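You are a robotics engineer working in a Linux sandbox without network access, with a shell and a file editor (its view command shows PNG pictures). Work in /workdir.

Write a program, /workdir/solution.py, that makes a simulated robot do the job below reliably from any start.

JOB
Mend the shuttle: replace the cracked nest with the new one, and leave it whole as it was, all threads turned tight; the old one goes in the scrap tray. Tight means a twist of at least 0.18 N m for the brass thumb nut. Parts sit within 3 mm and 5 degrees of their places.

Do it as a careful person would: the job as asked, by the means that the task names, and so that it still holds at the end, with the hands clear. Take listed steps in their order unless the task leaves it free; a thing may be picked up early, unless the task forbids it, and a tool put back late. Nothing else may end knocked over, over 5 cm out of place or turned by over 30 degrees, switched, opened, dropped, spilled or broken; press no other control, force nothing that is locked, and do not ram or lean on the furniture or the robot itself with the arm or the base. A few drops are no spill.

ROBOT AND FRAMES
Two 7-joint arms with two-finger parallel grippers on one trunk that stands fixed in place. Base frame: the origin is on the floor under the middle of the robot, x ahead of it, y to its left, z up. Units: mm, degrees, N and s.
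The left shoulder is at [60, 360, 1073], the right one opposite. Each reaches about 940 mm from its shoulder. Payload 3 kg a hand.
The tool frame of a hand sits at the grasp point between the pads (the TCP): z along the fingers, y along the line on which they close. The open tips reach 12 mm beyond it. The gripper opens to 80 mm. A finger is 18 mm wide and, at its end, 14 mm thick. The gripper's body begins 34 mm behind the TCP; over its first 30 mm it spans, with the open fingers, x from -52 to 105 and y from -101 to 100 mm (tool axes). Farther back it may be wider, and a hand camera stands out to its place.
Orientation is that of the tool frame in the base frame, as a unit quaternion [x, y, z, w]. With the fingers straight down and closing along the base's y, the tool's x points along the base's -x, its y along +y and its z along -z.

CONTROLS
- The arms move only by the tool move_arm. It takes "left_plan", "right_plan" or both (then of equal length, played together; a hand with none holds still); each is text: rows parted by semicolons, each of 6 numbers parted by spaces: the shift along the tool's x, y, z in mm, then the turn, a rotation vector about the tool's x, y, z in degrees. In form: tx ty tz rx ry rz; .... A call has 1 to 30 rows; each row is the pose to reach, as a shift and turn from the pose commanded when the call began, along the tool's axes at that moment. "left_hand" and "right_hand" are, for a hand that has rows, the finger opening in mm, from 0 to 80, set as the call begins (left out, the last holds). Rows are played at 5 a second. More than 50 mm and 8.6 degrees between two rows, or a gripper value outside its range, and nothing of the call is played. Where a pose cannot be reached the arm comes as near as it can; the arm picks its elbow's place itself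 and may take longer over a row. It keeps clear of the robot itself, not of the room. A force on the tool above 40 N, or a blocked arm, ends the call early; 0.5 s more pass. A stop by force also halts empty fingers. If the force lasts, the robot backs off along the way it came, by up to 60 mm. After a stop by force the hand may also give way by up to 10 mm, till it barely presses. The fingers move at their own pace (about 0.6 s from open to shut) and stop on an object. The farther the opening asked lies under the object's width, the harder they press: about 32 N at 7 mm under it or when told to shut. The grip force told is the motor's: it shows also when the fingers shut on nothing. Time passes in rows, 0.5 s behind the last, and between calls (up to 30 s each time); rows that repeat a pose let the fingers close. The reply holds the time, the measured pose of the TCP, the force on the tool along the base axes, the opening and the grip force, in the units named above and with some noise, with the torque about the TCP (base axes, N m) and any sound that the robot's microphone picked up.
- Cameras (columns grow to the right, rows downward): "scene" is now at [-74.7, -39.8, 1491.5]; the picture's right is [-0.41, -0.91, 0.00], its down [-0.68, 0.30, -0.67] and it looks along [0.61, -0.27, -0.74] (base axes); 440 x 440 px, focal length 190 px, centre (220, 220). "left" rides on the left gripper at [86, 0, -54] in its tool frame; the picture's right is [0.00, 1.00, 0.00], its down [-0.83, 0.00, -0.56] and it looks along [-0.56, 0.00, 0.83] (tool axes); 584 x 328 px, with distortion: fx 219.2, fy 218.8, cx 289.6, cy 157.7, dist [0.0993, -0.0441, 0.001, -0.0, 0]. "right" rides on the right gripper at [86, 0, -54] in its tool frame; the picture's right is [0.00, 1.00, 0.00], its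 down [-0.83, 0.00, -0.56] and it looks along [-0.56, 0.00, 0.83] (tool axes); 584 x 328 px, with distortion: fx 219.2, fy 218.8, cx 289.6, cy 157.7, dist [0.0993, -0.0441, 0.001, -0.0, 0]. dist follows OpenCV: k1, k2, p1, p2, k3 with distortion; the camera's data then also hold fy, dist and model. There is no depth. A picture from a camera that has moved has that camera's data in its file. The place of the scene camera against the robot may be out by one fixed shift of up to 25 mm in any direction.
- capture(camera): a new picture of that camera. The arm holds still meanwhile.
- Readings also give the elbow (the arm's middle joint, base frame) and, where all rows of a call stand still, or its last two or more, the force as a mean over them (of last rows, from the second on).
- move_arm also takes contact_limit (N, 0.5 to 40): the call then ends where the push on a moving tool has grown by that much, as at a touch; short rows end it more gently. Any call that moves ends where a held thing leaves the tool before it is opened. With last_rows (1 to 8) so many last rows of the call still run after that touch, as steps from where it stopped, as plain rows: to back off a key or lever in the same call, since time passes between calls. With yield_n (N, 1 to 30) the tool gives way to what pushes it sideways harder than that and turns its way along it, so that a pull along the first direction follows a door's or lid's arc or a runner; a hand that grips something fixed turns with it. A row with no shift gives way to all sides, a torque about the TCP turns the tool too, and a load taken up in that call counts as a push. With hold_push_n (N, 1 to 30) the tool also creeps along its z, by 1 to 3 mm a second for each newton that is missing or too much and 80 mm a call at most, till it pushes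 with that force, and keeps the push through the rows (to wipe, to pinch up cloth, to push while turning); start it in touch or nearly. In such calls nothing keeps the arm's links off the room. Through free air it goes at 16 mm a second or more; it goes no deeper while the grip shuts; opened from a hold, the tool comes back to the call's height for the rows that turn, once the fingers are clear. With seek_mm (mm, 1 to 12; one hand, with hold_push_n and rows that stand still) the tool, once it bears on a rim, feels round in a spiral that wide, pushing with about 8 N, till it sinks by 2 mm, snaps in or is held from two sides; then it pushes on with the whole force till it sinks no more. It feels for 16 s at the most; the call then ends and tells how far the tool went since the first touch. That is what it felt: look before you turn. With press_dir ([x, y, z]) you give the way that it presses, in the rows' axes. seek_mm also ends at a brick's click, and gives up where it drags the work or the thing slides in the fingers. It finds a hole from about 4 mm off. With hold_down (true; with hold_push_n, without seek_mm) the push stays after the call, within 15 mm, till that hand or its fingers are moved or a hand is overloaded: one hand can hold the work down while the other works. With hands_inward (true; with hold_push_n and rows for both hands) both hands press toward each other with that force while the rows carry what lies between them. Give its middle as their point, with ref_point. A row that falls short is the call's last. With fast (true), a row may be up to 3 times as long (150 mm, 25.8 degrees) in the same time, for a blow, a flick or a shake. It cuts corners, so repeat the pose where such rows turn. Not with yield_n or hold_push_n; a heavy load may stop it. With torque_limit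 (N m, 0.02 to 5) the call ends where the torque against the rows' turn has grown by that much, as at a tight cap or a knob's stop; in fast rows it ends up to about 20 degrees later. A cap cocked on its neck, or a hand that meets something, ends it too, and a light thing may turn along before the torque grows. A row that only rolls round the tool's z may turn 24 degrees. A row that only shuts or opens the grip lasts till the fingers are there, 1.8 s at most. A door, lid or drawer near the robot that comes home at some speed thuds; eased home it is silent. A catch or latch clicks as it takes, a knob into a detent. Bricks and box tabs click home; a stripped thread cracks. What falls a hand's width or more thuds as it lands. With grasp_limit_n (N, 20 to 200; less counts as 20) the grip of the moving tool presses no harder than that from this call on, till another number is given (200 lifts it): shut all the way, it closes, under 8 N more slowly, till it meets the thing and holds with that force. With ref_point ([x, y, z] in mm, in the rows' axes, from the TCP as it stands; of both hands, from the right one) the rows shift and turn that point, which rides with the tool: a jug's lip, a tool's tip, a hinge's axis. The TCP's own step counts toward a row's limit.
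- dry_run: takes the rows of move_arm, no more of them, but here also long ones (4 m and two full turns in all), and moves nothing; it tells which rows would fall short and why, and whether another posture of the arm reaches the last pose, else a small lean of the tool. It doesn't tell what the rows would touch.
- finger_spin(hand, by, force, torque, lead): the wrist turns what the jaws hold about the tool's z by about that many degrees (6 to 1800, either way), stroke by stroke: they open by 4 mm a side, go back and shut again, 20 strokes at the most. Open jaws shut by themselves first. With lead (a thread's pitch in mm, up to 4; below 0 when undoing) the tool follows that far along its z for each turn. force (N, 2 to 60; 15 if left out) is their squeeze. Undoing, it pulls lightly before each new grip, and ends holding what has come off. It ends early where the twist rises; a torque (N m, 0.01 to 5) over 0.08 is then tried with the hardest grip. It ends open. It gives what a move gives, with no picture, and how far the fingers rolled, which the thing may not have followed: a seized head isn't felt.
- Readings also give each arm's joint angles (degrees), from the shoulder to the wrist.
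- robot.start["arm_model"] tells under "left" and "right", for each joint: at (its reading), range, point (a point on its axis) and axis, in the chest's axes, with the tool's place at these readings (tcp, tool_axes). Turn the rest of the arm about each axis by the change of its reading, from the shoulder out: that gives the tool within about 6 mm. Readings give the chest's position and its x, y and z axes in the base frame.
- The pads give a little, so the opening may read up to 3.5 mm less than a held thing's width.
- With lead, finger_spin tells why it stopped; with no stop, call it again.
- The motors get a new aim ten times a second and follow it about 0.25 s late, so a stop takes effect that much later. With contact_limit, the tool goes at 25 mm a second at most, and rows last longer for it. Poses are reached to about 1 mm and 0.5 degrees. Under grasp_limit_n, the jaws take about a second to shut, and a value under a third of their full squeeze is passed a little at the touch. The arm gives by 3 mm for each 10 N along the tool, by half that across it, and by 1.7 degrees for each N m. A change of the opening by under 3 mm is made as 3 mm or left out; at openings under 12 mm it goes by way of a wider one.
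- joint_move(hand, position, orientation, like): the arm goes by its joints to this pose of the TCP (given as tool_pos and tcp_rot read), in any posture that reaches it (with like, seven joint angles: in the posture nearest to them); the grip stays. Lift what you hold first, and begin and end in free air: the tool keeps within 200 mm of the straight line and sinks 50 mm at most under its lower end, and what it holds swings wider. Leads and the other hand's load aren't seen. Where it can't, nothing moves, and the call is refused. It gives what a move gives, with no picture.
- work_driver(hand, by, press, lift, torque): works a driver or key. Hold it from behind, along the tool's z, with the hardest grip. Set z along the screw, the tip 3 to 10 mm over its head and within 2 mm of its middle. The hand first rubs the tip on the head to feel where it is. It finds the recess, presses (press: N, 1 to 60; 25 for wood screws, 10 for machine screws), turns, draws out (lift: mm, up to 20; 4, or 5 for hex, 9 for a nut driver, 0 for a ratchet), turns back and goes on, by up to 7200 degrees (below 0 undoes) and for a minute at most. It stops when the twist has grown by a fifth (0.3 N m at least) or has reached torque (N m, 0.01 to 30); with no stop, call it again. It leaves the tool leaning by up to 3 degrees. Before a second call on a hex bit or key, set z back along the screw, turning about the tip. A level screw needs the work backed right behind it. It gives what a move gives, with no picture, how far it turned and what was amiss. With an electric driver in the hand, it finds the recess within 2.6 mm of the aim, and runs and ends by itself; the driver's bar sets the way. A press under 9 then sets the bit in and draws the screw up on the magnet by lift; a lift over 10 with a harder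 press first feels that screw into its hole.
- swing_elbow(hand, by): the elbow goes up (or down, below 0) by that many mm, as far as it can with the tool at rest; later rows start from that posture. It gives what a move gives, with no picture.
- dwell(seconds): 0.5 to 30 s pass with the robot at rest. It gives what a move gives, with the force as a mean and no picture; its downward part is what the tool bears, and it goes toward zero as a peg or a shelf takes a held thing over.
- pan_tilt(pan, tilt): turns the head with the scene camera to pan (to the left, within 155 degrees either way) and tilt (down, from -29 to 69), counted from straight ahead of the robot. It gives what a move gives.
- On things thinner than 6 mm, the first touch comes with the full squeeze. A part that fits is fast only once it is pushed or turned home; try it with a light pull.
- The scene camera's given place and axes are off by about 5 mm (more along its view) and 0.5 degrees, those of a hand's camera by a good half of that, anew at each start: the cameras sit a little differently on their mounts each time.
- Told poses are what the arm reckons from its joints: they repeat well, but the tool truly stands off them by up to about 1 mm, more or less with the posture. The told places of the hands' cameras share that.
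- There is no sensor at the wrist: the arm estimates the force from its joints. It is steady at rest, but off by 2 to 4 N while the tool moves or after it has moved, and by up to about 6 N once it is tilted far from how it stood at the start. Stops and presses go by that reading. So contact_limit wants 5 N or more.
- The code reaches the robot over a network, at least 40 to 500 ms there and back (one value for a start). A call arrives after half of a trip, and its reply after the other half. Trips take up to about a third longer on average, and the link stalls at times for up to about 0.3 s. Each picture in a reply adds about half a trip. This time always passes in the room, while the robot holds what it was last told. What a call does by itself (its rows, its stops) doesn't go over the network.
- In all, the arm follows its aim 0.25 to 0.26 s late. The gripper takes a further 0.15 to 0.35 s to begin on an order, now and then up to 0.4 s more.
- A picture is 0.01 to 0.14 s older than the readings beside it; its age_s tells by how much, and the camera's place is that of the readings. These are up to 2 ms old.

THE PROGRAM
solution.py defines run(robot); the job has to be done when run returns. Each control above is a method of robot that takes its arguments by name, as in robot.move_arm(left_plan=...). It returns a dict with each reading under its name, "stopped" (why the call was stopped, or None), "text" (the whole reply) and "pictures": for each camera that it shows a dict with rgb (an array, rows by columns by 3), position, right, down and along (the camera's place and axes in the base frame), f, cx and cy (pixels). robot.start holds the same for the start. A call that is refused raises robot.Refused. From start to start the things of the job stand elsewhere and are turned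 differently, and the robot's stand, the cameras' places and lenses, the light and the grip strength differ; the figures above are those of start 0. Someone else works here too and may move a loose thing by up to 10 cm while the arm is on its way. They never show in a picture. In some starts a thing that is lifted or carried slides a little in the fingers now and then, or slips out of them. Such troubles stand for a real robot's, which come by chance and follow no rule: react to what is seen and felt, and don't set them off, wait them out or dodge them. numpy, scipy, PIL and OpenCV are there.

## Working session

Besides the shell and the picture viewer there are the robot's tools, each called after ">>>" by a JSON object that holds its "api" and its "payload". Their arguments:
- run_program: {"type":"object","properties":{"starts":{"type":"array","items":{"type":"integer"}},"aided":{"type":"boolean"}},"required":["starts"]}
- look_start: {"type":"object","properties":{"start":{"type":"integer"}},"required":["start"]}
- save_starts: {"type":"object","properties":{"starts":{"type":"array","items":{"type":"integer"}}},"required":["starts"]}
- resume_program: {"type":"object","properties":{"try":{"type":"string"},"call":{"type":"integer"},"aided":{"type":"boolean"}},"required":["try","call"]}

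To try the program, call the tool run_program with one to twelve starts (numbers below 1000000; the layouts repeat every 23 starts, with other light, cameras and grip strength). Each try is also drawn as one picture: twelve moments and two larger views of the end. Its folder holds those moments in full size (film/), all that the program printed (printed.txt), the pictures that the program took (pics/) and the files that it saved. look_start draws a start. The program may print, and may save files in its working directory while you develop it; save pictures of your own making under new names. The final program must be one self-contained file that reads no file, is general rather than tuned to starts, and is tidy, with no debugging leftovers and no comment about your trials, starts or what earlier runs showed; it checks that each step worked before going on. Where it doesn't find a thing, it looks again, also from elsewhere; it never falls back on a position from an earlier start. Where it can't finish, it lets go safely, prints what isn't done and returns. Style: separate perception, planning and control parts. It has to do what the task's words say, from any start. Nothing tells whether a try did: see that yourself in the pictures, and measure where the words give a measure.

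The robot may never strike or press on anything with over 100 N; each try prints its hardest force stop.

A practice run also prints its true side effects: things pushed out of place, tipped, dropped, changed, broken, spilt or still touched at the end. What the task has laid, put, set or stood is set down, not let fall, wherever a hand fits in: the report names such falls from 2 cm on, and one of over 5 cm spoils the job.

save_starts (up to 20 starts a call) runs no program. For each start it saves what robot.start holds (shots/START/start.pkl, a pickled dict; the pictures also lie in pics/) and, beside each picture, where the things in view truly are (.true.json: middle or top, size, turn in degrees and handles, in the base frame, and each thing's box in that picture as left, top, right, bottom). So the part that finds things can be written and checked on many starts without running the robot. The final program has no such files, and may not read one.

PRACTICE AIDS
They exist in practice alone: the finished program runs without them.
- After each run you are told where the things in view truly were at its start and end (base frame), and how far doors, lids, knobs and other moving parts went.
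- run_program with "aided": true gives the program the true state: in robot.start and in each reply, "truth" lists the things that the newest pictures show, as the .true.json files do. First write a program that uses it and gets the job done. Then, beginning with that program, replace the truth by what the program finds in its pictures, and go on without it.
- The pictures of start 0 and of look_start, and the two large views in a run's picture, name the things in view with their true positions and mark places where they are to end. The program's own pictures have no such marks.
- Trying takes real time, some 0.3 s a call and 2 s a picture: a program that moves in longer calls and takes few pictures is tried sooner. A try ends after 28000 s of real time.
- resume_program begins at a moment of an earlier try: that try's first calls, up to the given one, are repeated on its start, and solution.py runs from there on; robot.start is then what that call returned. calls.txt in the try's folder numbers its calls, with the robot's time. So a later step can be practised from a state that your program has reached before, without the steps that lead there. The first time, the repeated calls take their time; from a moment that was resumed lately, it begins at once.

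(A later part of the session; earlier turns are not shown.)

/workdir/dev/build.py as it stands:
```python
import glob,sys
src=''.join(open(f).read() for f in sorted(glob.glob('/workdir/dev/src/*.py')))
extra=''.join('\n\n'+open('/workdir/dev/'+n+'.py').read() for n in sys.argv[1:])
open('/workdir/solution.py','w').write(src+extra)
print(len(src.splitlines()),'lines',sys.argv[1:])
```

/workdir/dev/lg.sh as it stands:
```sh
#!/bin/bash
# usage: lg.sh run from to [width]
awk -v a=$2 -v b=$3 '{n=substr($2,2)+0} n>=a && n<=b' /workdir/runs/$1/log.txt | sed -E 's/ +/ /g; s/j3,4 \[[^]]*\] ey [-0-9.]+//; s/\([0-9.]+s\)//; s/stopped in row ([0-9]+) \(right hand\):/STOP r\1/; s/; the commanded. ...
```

>>> {"api": "run_program", "payload": {"starts": [131,184,185,186,187,188,189,190,191,192,193,194], "aided": true}}

```text
start 131: the program ran to its end; ended at 989 s after 395 calls; force stops 0; side effects: none; picture: runs/050_start131/film.png
truly, at the start (base frame, mm): new nest middle [709.0, -411.0, 732.0], turned 169.0 degrees; brass thumb nut middle [770.0, -207.0, 765.0], turned -90.0 degrees; brass thumb nut middle [770.0, -283.0, 765.0], turned -90.0 degrees; cracked nest middle [770.0, -245.0, 744.0], turned -90.0 degrees; scrap tray top [700.0, -30.0, 724.0], turned -71.0 degrees; scrap tray middle [700.0, -30.0, 740.0], turned -71.0 degrees; white plug middle [605.0, 142.0, 726.0], turned 180.0 degrees; white plug middle [651.0, 142.0, 726.0], turned -180.0 degrees; green test lead middle [791.0, 106.0, 722.0]; power lever middle [772.0, 257.0, 811.0], turned to -22.0 degrees (shut -22.0, open 22.0); white test lead middle [628.0, 259.0, 722.0]; green plug middle [908.0, 83.0, 726.0], turned -90.0 degrees; green plug middle [908.0, 129.0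, 726.0], turned -90.0 degrees
truly, at the end (base frame, mm): new nest middle [770.0, -245.0, 744.0], turned 90.0 degrees; brass thumb nut middle [770.0, -207.0, 765.0], turned 55.0 degrees; brass thumb nut middle [770.0, -283.0, 765.0], turned 36.0 degrees; cracked nest middle [695.0, -13.0, 744.0], turned -163.0 degrees; scrap tray top [696.0, -12.0, 724.0], turned -73.0 degrees; scrap tray middle [696.0, -12.0, 740.0], turned -73.0 degrees; white test lead middle [628.0, 259.0, 722.0]; leaflet middle [954.0, -210.0, 853.0], turned -93.0 degrees; white plug middle [605.0, 142.0, 726.0], turned 180.0 degrees; power lever middle [772.0, 257.0, 811.0], turned to -22.0 degrees (shut -22.0, open 22.0); white plug middle [651.0, 142.0, 726.0], turned -180.0 degrees; green test lead middle [791.0, 106.0, 722.0]
truly, parts that move: power lever turns from -22 (shut) to 22 (open) degrees: -22 at the start, -22 to -22 on the way, -22 at the end
250s #106 Trouble: the second nut slipped out of the fingers
318s #138 Trouble: the old nest slipped out of the fingers
476s #193 Trouble: the new nest slipped out of the fingers
989s #395 The shuttle is mended.

start 184: the program ran to its end; ended at 658 s after 341 calls; force stops 0; side effects: none; picture: runs/050_start184/film.png
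truly, at the start (base frame, mm): new nest middle [642.0, -404.0, 732.0], turned 47.0 degrees; brass thumb nut middle [770.0, -207.0, 765.0], turned -90.0 degrees; brass thumb nut middle [770.0, -283.0, 765.0], turned -90.0 degrees; cracked nest middle [770.0, -245.0, 744.0], turned -90.0 degrees; scrap tray top [716.0, 1.0, 724.0], turned -91.0 degrees; white plug middle [605.0, 142.0, 726.0], turned 180.0 degrees; scrap tray middle [716.0, 1.0, 740.0], turned -91.0 degrees; white plug middle [651.0, 142.0, 726.0], turned -180.0 degrees; power lever middle [772.0, 257.0, 811.0], turned to -22.0 degrees (shut -22.0, open 22.0); green test lead middle [791.0, 106.0, 722.0]; white test lead middle [628.0, 259.0, 722.0]; green plug middle [908.0, 83.0, 726.0], turned -90.0 degrees; green plug middle [908.0, 129.0, 726.0], turned -90.0 degrees
truly, at the end (base frame, mm): new nest middle [770.0, -245.0, 744.0], turned 90.0 degrees; brass thumb nut middle [770.0, -207.0, 765.0], turned 80.0 degrees; brass thumb nut middle [770.0, -283.0, 765.0], turned 97.0 degrees; cracked nest middle [719.0, -12.0, 736.0], turned -176.0 degrees; scrap tray top [716.0, 1.0, 724.0], turned -91.0 degrees; scrap tray middle [716.0, 1.0, 740.0], turned -91.0 degrees; white test lead middle [628.0, 259.0, 722.0]; white plug middle [605.0, 142.0, 726.0], turned 180.0 degrees; power lever middle [772.0, 257.0, 811.0], turned to -22.0 degrees (shut -22.0, open 22.0); white plug middle [651.0, 142.0, 726.0], turned -180.0 degrees; green test lead middle [791.0, 106.0, 722.0]; leaflet middle [1034.0, -202.0, 853.0], turned -72.0 degrees
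truly, parts that move: power lever turns from -22 (shut) to 22 (open) degrees: -22 at the start, -22 to -22 on the way, -22 at the end
116s #59 Trouble: the first nut slipped out of the fingers
212s #107 Trouble: the second nut slipped out of the fingers
243s #124 Trouble: the old nest slipped out of the fingers
271s #142 Trouble: the new nest slipped out of the fingers
430s #217 Trouble: the arm fell short of its aim
658s #341 The shuttle is mended.

start 185: the program ran to its end; ended at 908 s after 446 calls; force stops 0; side effects: none; picture: runs/050_start185/film.png
truly, at the start (base frame, mm): new nest middle [824.0, -380.0, 732.0], turned 61.0 degrees; brass thumb nut middle [770.0, -207.0, 765.0], turned -90.0 degrees; brass thumb nut middle [770.0, -283.0, 765.0], turned -90.0 degrees; cracked nest middle [770.0, -245.0, 744.0], turned -90.0 degrees; scrap tray top [695.0, -41.0, 724.0], turned -89.0 degrees; white plug middle [605.0, 142.0, 726.0], turned 180.0 degrees; white plug middle [651.0, 142.0, 726.0], turned -180.0 degrees; scrap tray middle [695.0, -41.0, 740.0], turned -89.0 degrees; white test lead middle [628.0, 259.0, 722.0]; green test lead middle [791.0, 106.0, 722.0]
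truly, at the end (base frame, mm): new nest middle [770.0, -245.0, 744.0], turned 91.0 degrees; brass thumb nut middle [770.0, -207.0, 765.0], turned 161.0 degrees; brass thumb nut middle [770.0, -283.0, 765.0], turned -136.0 degrees; cracked nest middle [693.0, -40.0, 736.0], turned -14.0 degrees; scrap tray top [695.0, -41.0, 724.0], turned -89.0 degrees; scrap tray middle [695.0, -41.0, 740.0], turned -89.0 degrees; white test lead middle [628.0, 259.0, 722.0]; power lever middle [772.0, 257.0, 811.0], turned to -22.0 degrees (shut -22.0, open 22.0); white plug middle [605.0, 142.0, 726.0], turned 180.0 degrees; white plug middle [651.0, 142.0, 726.0], turned -180.0 degrees; green test lead middle [791.0, 106.0, 722.0]
truly, parts that move: power lever turns from -22 (shut) to 22 (open) degrees: -22 at the start, -22 to -22 on the way, -22 at the end
227s #121 Trouble: the old nest slipped out of the fingers
331s #175 Trouble: the new nest slipped out of the fingers
561s #246 Trouble: the new nest slipped out of the fingers
610s #283 Trouble: the first nut slipped out of the fingers
789s #380 Trouble: the second nut slipped out of the fingers
908s #446 The shuttle is mended.

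start 186: the program ran to its end; ended at 806 s after 380 calls; force stops 1, the hardest at 40 N; side effects: none; picture: runs/050_start186/film.png
truly, at the start (base frame, mm): new nest middle [692.0, -368.0, 732.0], turned -85.0 degrees; brass thumb nut middle [770.0, -207.0, 765.0], turned -90.0 degrees; brass thumb nut middle [770.0, -283.0, 765.0], turned -90.0 degrees; cracked nest middle [770.0, -245.0, 744.0], turned -90.0 degrees; scrap tray top [750.0, -14.0, 724.0], turned -90.0 degrees; white plug middle [605.0, 142.0, 726.0], turned 180.0 degrees; white plug middle [651.0, 142.0, 726.0], turned -180.0 degrees; scrap tray middle [750.0, -14.0, 740.0], turned -90.0 degrees; power lever middle [772.0, 257.0, 811.0], turned to -22.0 degrees (shut -22.0, open 22.0); green test lead middle [791.0, 106.0, 722.0]; white test lead middle [628.0, 259.0, 722.0]; green plug middle [908.0, 83.0, 726.0], turned -90.0 degrees; green plug middle [908.0, 129.0, 726.0], turned -90.0 degrees
truly, at the end (base frame, mm): new nest middle [770.0, -245.0, 744.0], turned 89.0 degrees; brass thumb nut middle [770.0, -207.0, 765.0], turned -138.0 degrees; brass thumb nut middle [770.0, -283.0, 765.0], turned 47.0 degrees; cracked nest middle [748.0, -15.0, 736.0], turned -180.0 degrees; scrap tray top [750.0, -14.0, 724.0], turned -90.0 degrees; scrap tray middle [750.0, -14.0, 740.0], turned -90.0 degrees; white test lead middle [628.0, 259.0, 722.0]; white plug middle [605.0, 142.0, 726.0], turned 180.0 degrees; power lever middle [772.0, 257.0, 811.0], turned to -22.0 degrees (shut -22.0, open 22.0); white plug middle [651.0, 142.0, 726.0], turned -180.0 degrees; green test lead middle [791.0, 106.0, 722.0]; leaflet middle [1028.0, -219.0, 853.0], turned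 -76.0 degrees
truly, parts that move: power lever turns from -22 (shut) to 22 (open) degrees: -22 at the start, -22 to -22 on the way, -22 at the end
246s #120 Trouble: the old nest slipped out of the fingers
293s #134 Trouble: the hand met something on its way down to the second nut
390s #181 Trouble: the new nest slipped out of the fingers
500s #227 Trouble: the first nut slipped out of the fingers
669s #314 Trouble: the second nut slipped out of the fingers
806s #380 The shuttle is mended.

start 187: the program ran to its end; ended at 852 s after 373 calls; force stops 0; side effects: none; picture: runs/050_start187/film.png
truly, at the start (base frame, mm): new nest middle [650.0, -316.0, 732.0], turned 109.0 degrees; brass thumb nut middle [770.0, -257.0, 765.0], turned -90.0 degrees; brass thumb nut middle [770.0, -333.0, 765.0], turned -90.0 degrees; cracked nest middle [770.0, -295.0, 744.0], turned -90.0 degrees; scrap tray top [715.0, -65.0, 724.0], turned -85.0 degrees; white plug middle [605.0, 92.0, 726.0], turned 180.0 degrees; white plug middle [651.0, 92.0, 726.0], turned -180.0 degrees
truly, at the end (base frame, mm): new nest middle [770.0, -295.0, 744.0], turned -90.0 degrees; brass thumb nut middle [770.0, -257.0, 765.0], turned 112.0 degrees; brass thumb nut middle [770.0, -333.0, 765.0], turned 88.0 degrees; cracked nest middle [708.0, -54.0, 744.0], turned -171.0 degrees; scrap tray top [714.0, -57.0, 724.0], turned -81.0 degrees; scrap tray middle [714.0, -57.0, 740.0], turned -81.0 degrees; white test lead middle [628.0, 209.0, 722.0]; white plug middle [651.0, 92.0, 726.0], turned -180.0 degrees; white plug middle [605.0, 92.0, 726.0], turned 180.0 degrees; power lever middle [772.0, 207.0, 811.0], turned to -22.0 degrees (shut -22.0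, open 22.0); green test lead middle [791.0, 56.0, 722.0]; green plug middle [908.0, 33.0, 726.0], turned -90.0 degrees; leaflet middle [1043.0, -235.0, 853.0], turned -109.0 degrees
truly, parts that move: power lever turns from -22 (shut) to 22 (open) degrees: -22 at the start, -22 to -22 on the way, -22 at the end
106s #58 Trouble: the first nut slipped out of the fingers
257s #126 Trouble: the second nut slipped out of the fingers
304s #149 Trouble: the old nest slipped out of the fingers
409s #167 Trouble: the second nut is not where it was
544s #209 Trouble: the new nest slipped out of the fingers
852s #373 The shuttle is mended.

start 188: the program ran to its end; ended at 724 s after 340 calls; force stops 1, the hardest at 40 N; side effects: none; picture: runs/050_start188/film.png
truly, at the start (base frame, mm): new nest middle [864.0, -220.0, 732.0], turned -114.0 degrees; brass thumb nut middle [770.0, -257.0, 765.0], turned -90.0 degrees; brass thumb nut middle [770.0, -333.0, 765.0], turned -90.0 degrees; cracked nest middle [770.0, -295.0, 744.0], turned -90.0 degrees; scrap tray top [672.0, -58.0, 724.0], turned -81.0 degrees; white plug middle [605.0, 92.0, 726.0], turned 180.0 degrees; white plug middle [651.0, 92.0, 726.0], turned -180.0 degrees; white test lead middle [628.0, 209.0, 722.0]; scrap tray middle [672.0, -58.0, 740.0], turned -81.0 degrees
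truly, at the end (base frame, mm): new nest middle [770.0, -295.0, 744.0], turned -90.0 degrees; brass thumb nut middle [770.0, -257.0, 765.0], turned 46.0 degrees; brass thumb nut middle [770.0, -333.0, 765.0], turned 20.0 degrees; cracked nest middle [672.0, -52.0, 736.0], turned 10.0 degrees; scrap tray top [671.0, -52.0, 724.0], turned -80.0 degrees; scrap tray middle [671.0, -52.0, 740.0], turned -80.0 degrees; white test lead middle [628.0, 209.0, 722.0]; white plug middle [651.0, 92.0, 726.0], turned -180.0 degrees; white plug middle [605.0, 92.0, 726.0], turned 180.0 degrees; power lever middle [772.0, 207.0, 811.0], turned to -22.0 degrees (shut -22.0, open 22.0); green test lead middle [791.0, 56.0, 722.0]; green plug middle [908.0, 33.0, 726.0], turned -90.0 degrees
truly, parts that move: power lever turns from -22 (shut) to 22 (open) degrees: -22 at the start, -22 to -22 on the way, -22 at the end
212s #104 Trouble: the second nut slipped out of the fingers
240s #121 Trouble: the old nest slipped out of the fingers
393s #176 Trouble: the new nest slipped out of the fingers
724s #340 The shuttle is mended.

start 189: the program ran to its end; ended at 1015 s after 416 calls; force stops 0; side effects: none; picture: runs/050_start189/film.png
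truly, at the start (base frame, mm): new nest middle [743.0, -422.0, 732.0], turned 33.0 degrees; brass thumb nut middle [770.0, -207.0, 765.0], turned -90.0 degrees; brass thumb nut middle [770.0, -283.0, 765.0], turned -90.0 degrees; cracked nest middle [770.0, -245.0, 744.0], turned -90.0 degrees; scrap tray top [682.0, -30.0, 724.0], turned -103.0 degrees; scrap tray middle [682.0, -30.0, 740.0], turned -103.0 degrees; white plug middle [605.0, 142.0, 726.0], turned 180.0 degrees; white plug middle [651.0, 142.0, 726.0], turned -180.0 degrees; power lever middle [772.0, 257.0, 811.0], turned to -22.0 degrees (shut -22.0, open 22.0); green test lead middle [791.0, 106.0, 722.0]; white test lead middle [628.0, 259.0, 722.0]
truly, at the end (base frame, mm): new nest middle [770.0, -245.0, 744.0], turned -90.0 degrees; brass thumb nut middle [770.0, -207.0, 765.0], turned 73.0 degrees; brass thumb nut middle [770.0, -283.0, 765.0], turned 131.0 degrees; cracked nest middle [684.0, -30.0, 736.0], turned 167.0 degrees; scrap tray top [682.0, -30.0, 724.0], turned -103.0 degrees; scrap tray middle [682.0, -30.0, 740.0], turned -103.0 degrees; white test lead middle [628.0, 259.0, 722.0]; white plug middle [605.0, 142.0, 726.0], turned 180.0 degrees; power lever middle [772.0, 257.0, 811.0], turned to -22.0 degrees (shut -22.0, open 22.0); white plug middle [651.0, 142.0, 726.0], turned -180.0 degrees; green test lead middle [791.0, 106.0, 722.0]
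truly, parts that move: power lever turns from -22 (shut) to 22 (open) degrees: -22 at the start, -22 to -22 on the way, -22 at the end
125s #59 Trouble: the first nut slipped out of the fingers
243s #111 Trouble: the second nut slipped out of the fingers
303s #143 Trouble: the old nest slipped out of the fingers
334s #161 Trouble: the new nest slipped out of the fingers
406s #175 Trouble: the hand met something on its way down to the new nest
443s #180 Trouble: the hand met something on its way down to the new nest
482s #185 Trouble: the hand met something on its way down to the new nest
1015s #416 The shuttle is mended.

start 190: the program ran to its end; ended at 736 s after 365 calls; force stops 0; side effects: none; picture: runs/050_start190/film.png
truly, at the start (base frame, mm): new nest middle [661.0, -352.0, 732.0], turned 17.0 degrees; brass thumb nut middle [770.0, -257.0, 765.0], turned -90.0 degrees; brass thumb nut middle [770.0, -333.0, 765.0], turned -90.0 degrees; cracked nest middle [770.0, -295.0, 744.0], turned -90.0 degrees; scrap tray top [723.0, -58.0, 724.0], turned -97.0 degrees; white plug middle [605.0, 92.0, 726.0], turned 180.0 degrees; white plug middle [651.0, 92.0, 726.0], turned -180.0 degrees; white test lead middle [628.0, 209.0, 722.0]; power lever middle [772.0, 207.0, 811.0], turned to -22.0 degrees (shut -22.0, open 22.0); scrap tray middle [723.0, -58.0, 740.0], turned -97.0 degrees; green test lead middle [791.0, 56.0, 722.0]
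truly, at the end (base frame, mm): new nest middle [770.0, -295.0, 744.0], turned 90.0 degrees; brass thumb nut middle [770.0, -257.0, 765.0], turned -178.0 degrees; brass thumb nut middle [770.0, -333.0, 765.0], turned -60.0 degrees; cracked nest middle [722.0, -57.0, 744.0], turned -8.0 degrees; scrap tray top [723.0, -58.0, 724.0], turned -97.0 degrees; scrap tray middle [723.0, -58.0, 740.0], turned -97.0 degrees; white test lead middle [628.0, 209.0, 722.0]; white plug middle [651.0, 92.0, 726.0], turned -180.0 degrees; white plug middle [605.0, 92.0, 726.0], turned 180.0 degrees; power lever middle [772.0, 207.0, 811.0], turned to -22.0 degrees (shut -22.0, open 22.0); green test lead middle [791.0, 56.0, 722.0]; green plug middle [908.0, 33.0, 726.0], turned -90.0 degrees
truly, parts that move: power lever turns from -22 (shut) to 22 (open) degrees: -22 at the start, -22 to -22 on the way, -22 at the end
113s #57 Trouble: the first nut slipped out of the fingers
222s #111 Trouble: the second nut slipped out of the fingers
266s #134 Trouble: the old nest slipped out of the fingers
339s #173 Trouble: the new nest slipped out of the fingers
736s #365 The shuttle is mended.

start 191: the program ran to its end; ended at 795 s after 391 calls; force stops 0; side effects: none; picture: runs/050_start191/film.png
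truly, at the start (base frame, mm): new nest middle [760.0, -374.0, 732.0], turned -178.0 degrees; brass thumb nut middle [770.0, -207.0, 765.0], turned -90.0 degrees; brass thumb nut middle [770.0, -283.0, 765.0], turned -90.0 degrees; cracked nest middle [770.0, -245.0, 744.0], turned -90.0 degrees; scrap tray top [735.0, -14.0, 724.0], turned -103.0 degrees; white plug middle [605.0, 142.0, 726.0], turned 180.0 degrees; white plug middle [651.0, 142.0, 726.0], turned -180.0 degrees; white test lead middle [628.0, 259.0, 722.0]; scrap tray middle [735.0, -14.0, 740.0], turned -103.0 degrees; power lever middle [772.0, 257.0, 811.0], turned to -22.0 degrees (shut -22.0, open 22.0); green test lead middle [791.0, 106.0, 722.0]
truly, at the end (base frame, mm): new nest middle [770.0, -245.0, 744.0], turned -90.0 degrees; brass thumb nut middle [770.0, -207.0, 765.0], turned 60.0 degrees; brass thumb nut middle [770.0, -283.0, 765.0], turned 39.0 degrees; cracked nest middle [737.0, 22.0, 744.0], turned -5.0 degrees; scrap tray top [738.0, 21.0, 724.0], turned -96.0 degrees; scrap tray middle [738.0, 21.0, 740.0], turned -96.0 degrees; white test lead middle [628.0, 259.0, 722.0]; white plug middle [605.0, 142.0, 726.0], turned 180.0 degrees; power lever middle [772.0, 257.0, 811.0], turned to -22.0 degrees (shut -22.0, open 22.0); white plug middle [651.0, 142.0, 726.0], turned -180.0 degrees; leaflet middle [998.0, -167.0, 853.0], turned -91.0 degrees; green test lead middle [791.0, 106.0, 722.0]
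truly, parts that move: power lever turns from -22 (shut) to 22 (open) degrees: -22 at the start, -22 to -22 on the way, -22 at the end
202s #107 Trouble: the second nut slipped out of the fingers
228s #124 Trouble: the old nest slipped out of the fingers
344s #180 Trouble: the new nest slipped out of the fingers
795s #391 The shuttle is mended.

start 192: the program ran to its end; ended at 606 s after 331 calls; force stops 0; side effects: none; picture: runs/050_start192/film.png
truly, at the start (base frame, mm): new nest middle [661.0, -398.0, 732.0], turned -57.0 degrees; brass thumb nut middle [770.0, -207.0, 765.0], turned -90.0 degrees; brass thumb nut middle [770.0, -283.0, 765.0], turned -90.0 degrees; cracked nest middle [770.0, -245.0, 744.0], turned -90.0 degrees; scrap tray top [701.0, -5.0, 724.0], turned -86.0 degrees; scrap tray middle [701.0, -5.0, 740.0], turned -86.0 degrees; white plug middle [651.0, 142.0, 726.0], turned -180.0 degrees; white plug middle [605.0, 142.0, 726.0], turned 180.0 degrees; power lever middle [772.0, 257.0, 811.0], turned to -22.0 degrees (shut -22.0, open 22.0); green test lead middle [791.0, 106.0, 722.0]; white test lead middle [628.0, 259.0, 722.0]; green plug middle [908.0, 83.0, 726.0], turned -90.0 degrees; green plug middle [908.0, 129.0, 726.0], turned -90.0 degrees
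truly, at the end (base frame, mm): new nest middle [770.0, -245.0, 744.0], turned 90.0 degrees; brass thumb nut middle [770.0, -207.0, 765.0], turned 78.0 degrees; brass thumb nut middle [770.0, -283.0, 765.0], turned 87.0 degrees; cracked nest middle [704.0, -5.0, 744.0], turned -176.0 degrees; scrap tray top [701.0, -5.0, 724.0], turned -86.0 degrees; scrap tray middle [701.0, -5.0, 740.0], turned -86.0 degrees; white test lead middle [628.0, 259.0, 722.0]; power lever middle [772.0, 257.0, 811.0], turned to -22.0 degrees (shut -22.0, open 22.0); white plug middle [605.0, 142.0, 726.0], turned 180.0 degrees; white plug middle [651.0, 142.0, 726.0], turned -180.0 degrees; green test lead middle [791.0, 106.0, 722.0]
truly, parts that move: power lever turns from -22 (shut) to 22 (open) degrees: -22 at the start, -22 to -22 on the way, -22 at the end
227s #122 Trouble: the old nest slipped out of the fingers
300s #163 Trouble: the new nest slipped out of the fingers
351s #199 Trouble: the first nut slipped out of the fingers
606s #331 The shuttle is mended.

start 193: the program ran to its end; ended at 1602 s after 806 calls; force stops 0; side effects: nest nut on the floor; picture: runs/050_start193/film.png
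truly, at the start (base frame, mm): new nest middle [694.0, -470.0, 732.0], turned 29.0 degrees; brass thumb nut middle [770.0, -207.0, 765.0], turned -90.0 degrees; brass thumb nut middle [770.0, -283.0, 765.0], turned -90.0 degrees; cracked nest middle [770.0, -245.0, 744.0], turned -90.0 degrees; scrap tray top [703.0, -32.0, 724.0], turned -70.0 degrees; white plug middle [605.0, 142.0, 726.0], turned 180.0 degrees; white plug middle [651.0, 142.0, 726.0], turned -180.0 degrees
truly, at the end (base frame, mm): new nest middle [770.0, -245.0, 744.0], turned 90.0 degrees; brass thumb nut middle [770.0, -283.0, 765.0], turned -101.0 degrees; brass thumb nut middle [201.0, -329.0, 14.0], turned -2.0 degrees; cracked nest middle [702.0, -32.0, 736.0], turned 35.0 degrees; scrap tray top [703.0, -32.0, 724.0], turned -70.0 degrees; scrap tray middle [703.0, -32.0, 740.0], turned -70.0 degrees; white test lead middle [628.0, 259.0, 722.0]; white plug middle [605.0, 142.0, 726.0], turned 180.0 degrees; power lever middle [772.0, 257.0, 811.0], turned to -22.0 degrees (shut -22.0, open 22.0); white plug middle [651.0, 142.0, 726.0], turned -180.0 degrees; green test lead middle [791.0, 106.0, 722.0]; leaflet middle [1022.0, -214.0, 853.0], turned -79.0 degrees
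truly, parts that move: power lever turns from -22 (shut) to 22 (open) degrees: -22 at the start, -22 to -22 on the way, -22 at the end
231s #117 Trouble: the old nest slipped out of the fingers
350s #178 Trouble: the new nest slipped out of the fingers
428s #220 Trouble: the first nut slipped out of the fingers
550s #279 Trouble: the first nut cannot be found
660s #331 Trouble: the first nut cannot be found
682s #345 Trouble: the second nut slipped out of the fingers
812s #409 Trouble: the second nut cannot be found
928s #465 Trouble: the second nut cannot be found
1090s #549 Trouble: the second nut cannot be found
1216s #611 Trouble: the second nut cannot be found
1467s #737 Trouble: the second nut cannot be found
1598s #805 Trouble: the second nut cannot be found
1602s #806 Not done: the second nut is not tight on the new nest

start 194: the program ran to its end; ended at 530 s after 280 calls; force stops 0; side effects: none; picture: runs/050_start194/film.png
truly, at the start (base frame, mm): new nest middle [657.0, -432.0, 732.0], turned -16.0 degrees; brass thumb nut middle [770.0, -207.0, 765.0], turned -90.0 degrees; brass thumb nut middle [770.0, -283.0, 765.0], turned -90.0 degrees; cracked nest middle [770.0, -245.0, 744.0], turned -90.0 degrees; scrap tray top [813.0, -40.0, 724.0], turned -112.0 degrees; white plug middle [605.0, 142.0, 726.0], turned 180.0 degrees; white plug middle [651.0, 142.0, 726.0], turned -180.0 degrees; white test lead middle [628.0, 259.0, 722.0]; power lever middle [772.0, 257.0, 811.0], turned to -22.0 degrees (shut -22.0, open 22.0); green test lead middle [791.0, 106.0, 722.0]; scrap tray middle [813.0, -40.0, 740.0], turned -112.0 degrees
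truly, at the end (base frame, mm): new nest middle [770.0, -245.0, 744.0], turned 90.0 degrees; brass thumb nut middle [770.0, -207.0, 765.0], turned 162.0 degrees; brass thumb nut middle [770.0, -283.0, 765.0], turned 22.0 degrees; cracked nest middle [793.0, -27.0, 736.0], turned -21.0 degrees; scrap tray top [813.0, -40.0, 724.0], turned -112.0 degrees; scrap tray middle [813.0, -40.0, 740.0], turned -112.0 degrees; white test lead middle [628.0, 259.0, 722.0]; power lever middle [772.0, 257.0, 811.0], turned to -22.0 degrees (shut -22.0, open 22.0); white plug middle [605.0, 142.0, 726.0], turned 180.0 degrees; white plug middle [651.0, 142.0, 726.0], turned -180.0 degrees; green test lead middle [791.0, 106.0, 722.0]
truly, parts that move: power lever turns from -22 (shut) to 22 (open) degrees: -22 at the start, -22 to -22 on the way, -22 at the end
237s #123 Trouble: the old nest slipped out of the fingers
272s #143 Trouble: the new nest slipped out of the fingers
530s #280 The shuttle is mended.
```

```bash
cd /workdir; dev/lg.sh 050_start191 118 175 220 | grep -v 'in_hand\| m1 ' | sed 's/ ERR.*//' | cut -c1-200 | head -90
```

```text
 220.1 #118 . observe shuttle 0.90 [ 770. -245. 719.8] h90.1 t0.0, brass 0.95, brass 0.94  
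 220.1 #118 SET_DOWN
 223.6 #120 m5 -> [ 755.2 -138.6 820.2] [-54.6 0.2 -0.2] w 39.9 g 38.9 F [0.3, -1.3, -0.7] Tz 0.06  
 223.6 #120 INJECT old nest 5 15 [ 755.2 -138.6 820.2]
 224.6 #121 m2 hand=64.9 -> [ 751.7 -117.7 820.4] [-47.5 0. -0.1] w 64.8 g 0.1 F [0.8, -2.4, 0.1] Tz -0.02  
 227.6 #124 PRINT Trouble: the old nest slipped out of the fingers
 227.6 #124 BACK_OFF
 228.6 #125 HUNT old nest
 230.6 #126 m7 hand=80.0 -> [ 699.4 -118.8 869.7] [ 0.2 -0.2 0. ] w 80.1 g 0.2 F [0.5, -0.8, 0.2] Tz -0.04  
 230.6 #127 . anywhere olive 0.90 [736.3 -72.8 740.1] h167.5 t90.0 
 230.6 #127 . observe orange 0.92, green 0.95, brass 0.94, brass 0.92  
 230.6 #127 . anywhere olive 0.90 [736.3 -72.8 740.1] h167.5 t90.0 
 230.6 #127 . anywhere olive 0.80 [745.1 -60.3 727.9] h162.3 t65.1 
 230.6 #127 EXAMINE old nest
 236.2 #128 m3 -> [710.6 -72.8 849.8] [ 0.1 -0.1 0.1] w 80.1 g 0.1 F [0.8, -1.8, 0.9] Tz -0.03  
 236.2 #129 . anywhere olive 0.88 [736.5 -72.9 740.1] h167.4 t90.0 
 236.2 #129 . observe orange 0.96, brass 0.96 
 239.9 #130 m8 -> [721.6 -93.5 849.9] [55.3 0.1 -0.1] w 80.1 g 0.1 F [0.6, -1.1, 0.1] Tz 0.0  
 239.9 #131 . anywhere olive 0.55 [737.7 -65.5 740.1] h163.3 t90.0 
 239.9 #131 . observe orange 0.94 
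 245.2 #132 m15 -> [721.7 -52. 849.7] [-55.2 0.4 0.1] w 80.1 g 0.1 F [0.0, -0.2, 0.5] Tz 0.08  
 245.2 #133 . anywhere olive 0.92 [736.7 -73.1 740.1] h167.5 t90.0 
 245.2 #133 . observe orange 0.99, green 0.95, brass 0.92, brass 0.94
 245.2 #133 . anywhere olive 0.89 [736.4 -72.7 740.1] h167.5 t90.0 
 245.2 #133 . identify old nest [736.4 -72.7 740.1] h167.5 t90.0 
 245.2 #133 SCRAP old nest
 245.2 #133 PICK_UP old nest
 245.2 #133 . grasp old nest [713. -67.5 752.1] [-12.5 10. -0. ] off [-25.7 0. 7.7] op 34 
 254.8 #134 m8 hand=34.0 -> [713.2 -67.6 807.3] [-12.7 10.1 0.3] w 33.6 g 0.1 F [0.3, -1.1, 0.5] Tz 0.16  
 254.8 #135 . observe orange 0.95, olive 0.96, brass 0.95
 254.8 #135 . grasp old nest [712.7 -67.7 752.1] [-12.5 -0. -0. ] off [-24. 0. 12.] op 34 
 258.1 #136 m2 hand=34.0 -> [713.1 -68.3 807.7] [-12.4 0. -0.1] w 33.6 g 0.2 F [1.4, -0.6, 0.6] Tz 0.01  
 261.0 #137 m2 contact_limit=8 -> [712.6 -67.5 752.3] [-12.4 0. -0. ] w 33.6 g 0.1 F [0.9, -1.4, 1.3] Tz 0.13  
 261.0 #138 . observe orange 0.89, olive 0.95, brass 0.93
 262.9 #139 m2 hand=0.0 -> [712.6 -67.4 752.3] [-12.4 0.1 0. ] w 24.0 g 39.0 F [1.3, -1.2, 1.5] Tz 0.13  
 265.6 #140 m2 contact_limit=15 -> [712.9 -67.7 806.9] [-12.3 0.1 0. ] w 24.0 g 39.0 F [0.1, -2.8, -1.7] Tz -0.05  
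 265.6 #141 . observe orange 0.98, green 0.96, brass 0.95
 265.6 #141 SET_DOWN
 269.7 #143 m8 -> [712.6 24.6 804. ] [-5.2 -0. 0.2] w 24.0 g 39.4 F [0.6, -1.3, -1.3] Tz 0.09  
 269.7 #144 . observe orange 0.93
 275.2 #146 m16 contact_limit=6 -> [712.5 24.7 756.4] [-5.2 -0. 0.2] w 24.0 g 38.9 F [0.5, -2.6, 0.6] Tz 0.16  STOP r8 the force on the tool changed by as much as was asked
 275.2 #146 . touch_down 0.2 
 279.2 #148 m2 contact_limit=15 -> [712.3 24.8 811.4] [-5.2 -0. 0.2] w 36.0 g 0.0 F [0.8, -0.4, -0.9] Tz -0.06  
 279.2 #149 . observe orange 0.94, olive 0.95
 279.2 #149 FIT new nest
 279.2 #149 PICK_UP new nest
 279.2 #149 . grasp new nest [ 759.9 -372.3 734.9] [ 2.7 -0. -0. ] off [0. 0. 3.] op 50 
 282.6 #150 m10 hand=50.0 -> [ 758.3 -372.6 789.6] [ 2.4 0.2 -0. ] w 49.8 g 0.1 F [0.5, 0.0, -0.2] Tz 0.0  
 282.6 #151 . anywhere green 0.92 [ 774. -445.2 731.9] h6.9 t0.0 
 282.6 #151 . observe green 0.00 
 282.6 #151 . grasp None 
 282.6 #151 . grasp new nest [ 809.7 -440.9 737.9] [34.9 10. 0. ] off [34.4 0. 12.2] op 65 
 295.1 #152 m7 hand=65.0 -> [ 807.9 -441. 792.8] [34.7 9.9 -0.1] w 64.8 g 0.0 F [0.7, -2.2, 0.3] Tz 0.12  
 295.1 #153 . observe green 0.91 
 295.1 #153 . grasp None 
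 295.1 #153 . grasp new nest [ 809.2 -440.8 737.9] [35. 10. 0.] off [34.4 0. 12.2] op 65 
 309.1 #155 m2 contact_limit=8 -> [ 809. -441. 738.3] [35.1 9.9 0. ] w 64.8 g 0.1 F [0.7, -0.6, 1.1] Tz 0.11  
 309.1 #156 . observe green 0.90 
 311.3 #157 m2 hand=0.0 -> [ 809. -440.6 737.9] [35.1 10.2 0.2] w 39.9 g 39.2 F [0.7, -0.8, 1.0] Tz 0.2  
 314.1 #158 m2 contact_limit=15 -> [ 809.1 -440.7 793. ] [35.1 10. 0.2] w 39.9 g 39.3 F [0.9, -1.8, -2.4] Tz 0.06  
 314.1 #159 . observe 
 314.1 #159 SET_ASIDE
 314.1 #159 SET_DOWN
 316.6 #160 m5 -> [ 789.1 -359.3 785.8] [59.9 10.6 -0.5] w 39.9 g 38.8 F [0.6, -1.4, -1.4] Tz 0.06  
 316.6 #161 . observe brass 0.92, brass 0.95 
 322.3 #163 m16 contact_limit=6 -> [ 788.3 -359.2 737.7] [59.9 10.6 -0.5] w 39.9 g 39.1 F [-0.2, -0.6, 0.2] Tz 0.2  STOP r9 the force on the tool changed by as much as was asked
 322.3 #163 . touch_down 0.1 
 326.1 #165 m2 contact_limit=15 -> [ 787.8 -358.9 792.5] [59.9 10.6 -0.5] w 51.9 g 0.0 F [0.8, -1.7, 0.0] Tz -0.02  
 326.1 #166 . observe green 0.88, brass 0.94, brass 0.96
 326.1 #166 PICK_UP new nest
 326.1 #166 . grasp new nest [ 763.5 -400.1 734.9] [59. -0. -0.] off [0. 0. 3.] op 57 
 327.8 #167 m3 hand=57.0 -> [ 763.9 -399.9 790.2] [59. 0.1 0.1] w 57.0 g 0.1 F [1.1, -1.1, -0.4] Tz 0.17  
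 327.8 #168 . observe green 0.91, brass 0.97, brass 0.94
 327.8 #168 . grasp new nest [ 763.7 -399.7 734.9] [58.9 -0. -0. ] off [0. 0. 3.] op 57 
 331.9 #170 m2 contact_limit=8 -> [ 763.7 -399.2 734.4] [59. 0.1 -0.1] w 57.0 g 0.1 F [-0.4, -1.1, 0.0] Tz 0.15  
 331.9 #171 . observe green 0.94, brass 0.91
 334.4 #172 m2 hand=0.0 -> [ 763.6 -399.2 734.5] [59. 0.1 -0.1] w 39.9 g 39.1 F [-0.3, -1.1, 0.1] Tz 0.16  
 337.2 #173 m2 contact_limit=15 -> [ 763. -399.3 788.8] [59. 0.1 -0.1] w 39.9 g 38.7 F [-0.3, -1.2, -2.0] Tz -0.18  
 337.2 #174 . observe brass 0.96, brass 0.95
```

```bash
cd /workdir; dev/lg.sh 050_start184 210 222 330 | sed 's/ ERR.*//' | head -40; for s in 186 188; do grep -n -m1 -B4 'passed its limit' runs/050_start$s/log.txt | cut -c1-260; done
```

```text
 417.4 #210 m4 torque_limit=0.54 -> [ 770.4 -283.3 770.2] [-36.3 -0.3 0. ] w 26.9 g 36.7 F [-0.9, -0.6, 0.5] Tz -0.07  
 419.4 #211 m5 hand=39.0 -> [ 770.1 -283. 770.1] [58.8 0.2 -0.1] w 38.9 g 0.0 F [0.1, -0.9, -3.2] Tz 0.04  
 421.1 #212 m2 hand=0.0 -> [ 770.1 -283.2 770. ] [58.1 0.2 0. ] w 26.9 g 36.4 F [2.5, -1.1, -3.3] Tz -0.17  
 423.8 #213 m8 torque_limit=0.21 -> [ 770.3 -283. 770.1] [46.3 0.1 -0. ] w 26.6 g 36.8 F [0.9, -0.5, -2.4] Tz 0.1  
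 425.9 #214 m5 hand=39.0 -> [ 770. -282.8 770.2] [120.3 0.3 0. ] w 38.6 g 0.2 F [-0.7, -0.4, -1.1] Tz -0.06  
 427.6 #215 m2 hand=0.0 -> [ 770.4 -283.5 771.2] [119.7 0. -0. ] w 26.4 g 37.0 F [-0.8, 0.4, 0.2] Tz -0.13  
 428.8 #216 m10 torque_limit=0.3 -> [ 770.1 -283. 771. ] [104.1 0. -0. ] w 27.1 g 37.5 F [-0.2, 1.6, 0.6] Tz 0.1  STOP r2 the torque grew by the amount asked
 428.8 #216 NIP_UP first nut -100 120
 430.5 #217 m3 hand=39.0 -> [ 770.6 -283.8 771.5] [65.5 -0.4 -0.2] w 38.9 g 0.0 F [0.8, 0.1, -1.4] Tz -0.06  
 430.5 #217 PRINT Trouble: the arm fell short of its aim
 430.5 #217 BACK_OFF
 432.3 #218 m1 contact_limit=15 -> [ 770.2 -283. 799.5] [66.1 -0.3 -0.1] w 38.9 g 0.0 F [0.7, 0.1, -2.9] Tz -0.09  
 432.3 #218 TIGHTEN first nut
 434.8 #219 m8 hand=44.0 -> [ 769.8 -283. 810.5] [120.3 0.5 -0.2] w 43.7 g 0.1 F [0.2, -1.3, -1.5] Tz -0.04  
 434.8 #220 . observe shuttle 0.81 [ 770.1 -245. 719.1] h90.0 t0.0, brass 0.96 
 434.8 #220 . gauge first nut 0.2 
 436.3 #221 m1 -> [ 770. -283. 810.5] [120. 0.1 0.1] w 43.7 g 0.0 F [0.6, -0.2, -1.4] Tz -0.05  
 438.7 #222 m1 contact_limit=8 -> [ 769.1 -282.8 769.7] [120.1 0.1 0.1] w 43.7 g 0.0 F [-0.5, -0.2, -0.9] Tz 0.06  
169- 286.0 #132    . anywhere brass 0.74 [ 657.4 -238.3  732.8] h-150.0 t0.0 (0.9s)
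170- 286.0 #132    . observe orange 0.96, olive 0.69, brass 0.74, brass 0.93 ERR new nest [1.5 0.  0.9] ERR first nut [1.4 0.7 0.8] ERR second nut [1.4 0.3 0.8] (2.1s)
171- 286.0 #132    . grasp second nut [ 638.4 -146.7  737.3] [90. 10.  0.] off [-0.8  0.   4.4] op 37 (0.8s)
172- 290.3 #133    move_ plan=1 hand=37.0 -> [ 638.4 -147.1  793.1] [90.1  9.9  0.2] w 36.9 g 0.0 F [-1.1, 0.7, 0.8] Tz -0.07 j3,4 [12.1, 107.4] ey -297.0 
173: 293.2 #134    move_ plan=2 contact_limit=8 -> [ 638.1 -146.1  745.7] [90.  10.4  0.3] w 36.9 g 0.0 F [-0.8, 0.9, 1.8] Tz 0.01 j3,4 [10.1, 105.2] ey -289.0 stops so far: 1, the hardest at 40 N | stopped in row 2 (right hand): the force on the tool passed i
428- 693.2 #320    move_ plan=10 torque_limit=0.3 -> [ 771.  -255.5  772.9] [ 8.9 -0.1 -0.1] w 26.8 g 35.4 F [0.6, -0.3, -0.7] Tz 0.05 j3,4 [-14.1, 81.9] ey -276.8 stopped in row 6 (right hand): the torque grew by the amount asked; the commanded pose is now th
429- 693.2 #320 NIP_UP second nut -100 120
430- 695.8 #321    move_ plan=4 hand=39.0 -> [ 770.4 -255.7  771.5] [58.  -0.1 -0.1] w 38.9 g 0.1 F [0.3, -0.9, 0.2] Tz 0.08 j3,4 [-4.6, 82.3] ey -302.9 
431- 697.4 #322    move_ plan=2 hand=0.0 -> [ 770.  -256.3  771.3] [58.2 -0.2 -0. ] w 26.7 g 35.5 F [2.5, -1.9, 1.2] Tz 0.18 j3,4 [-4.6, 82.5] ey -304.0 
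432: 698.4 #323    move_ plan=4 torque_limit=0.54 -> [ 770.3 -255.8  771.4] [45.2 -0.1 -0.1] w 27.0 g 35.5 F [0.3, -2.5, 1.3] Tz 0.11 j3,4 [-6.7, 82.4] ey -298.0 stops so far: 1, the hardest at 40 N | stopped in row 2 (right hand): the force on the tool passed
```

```bash
cd /workdir; python dev/build.py; python -m pyflakes solution.py 2>&1 | head; grep -n 'open(\|pickle\|truth\|_log' solution.py; md5sum solution.py; cp solution.py tmp/final_v1.py
```

```text
2065 lines []
python3.13: No module named pyflakes
c6eb818235d945c3fdca07506d19d05b  solution.py
```

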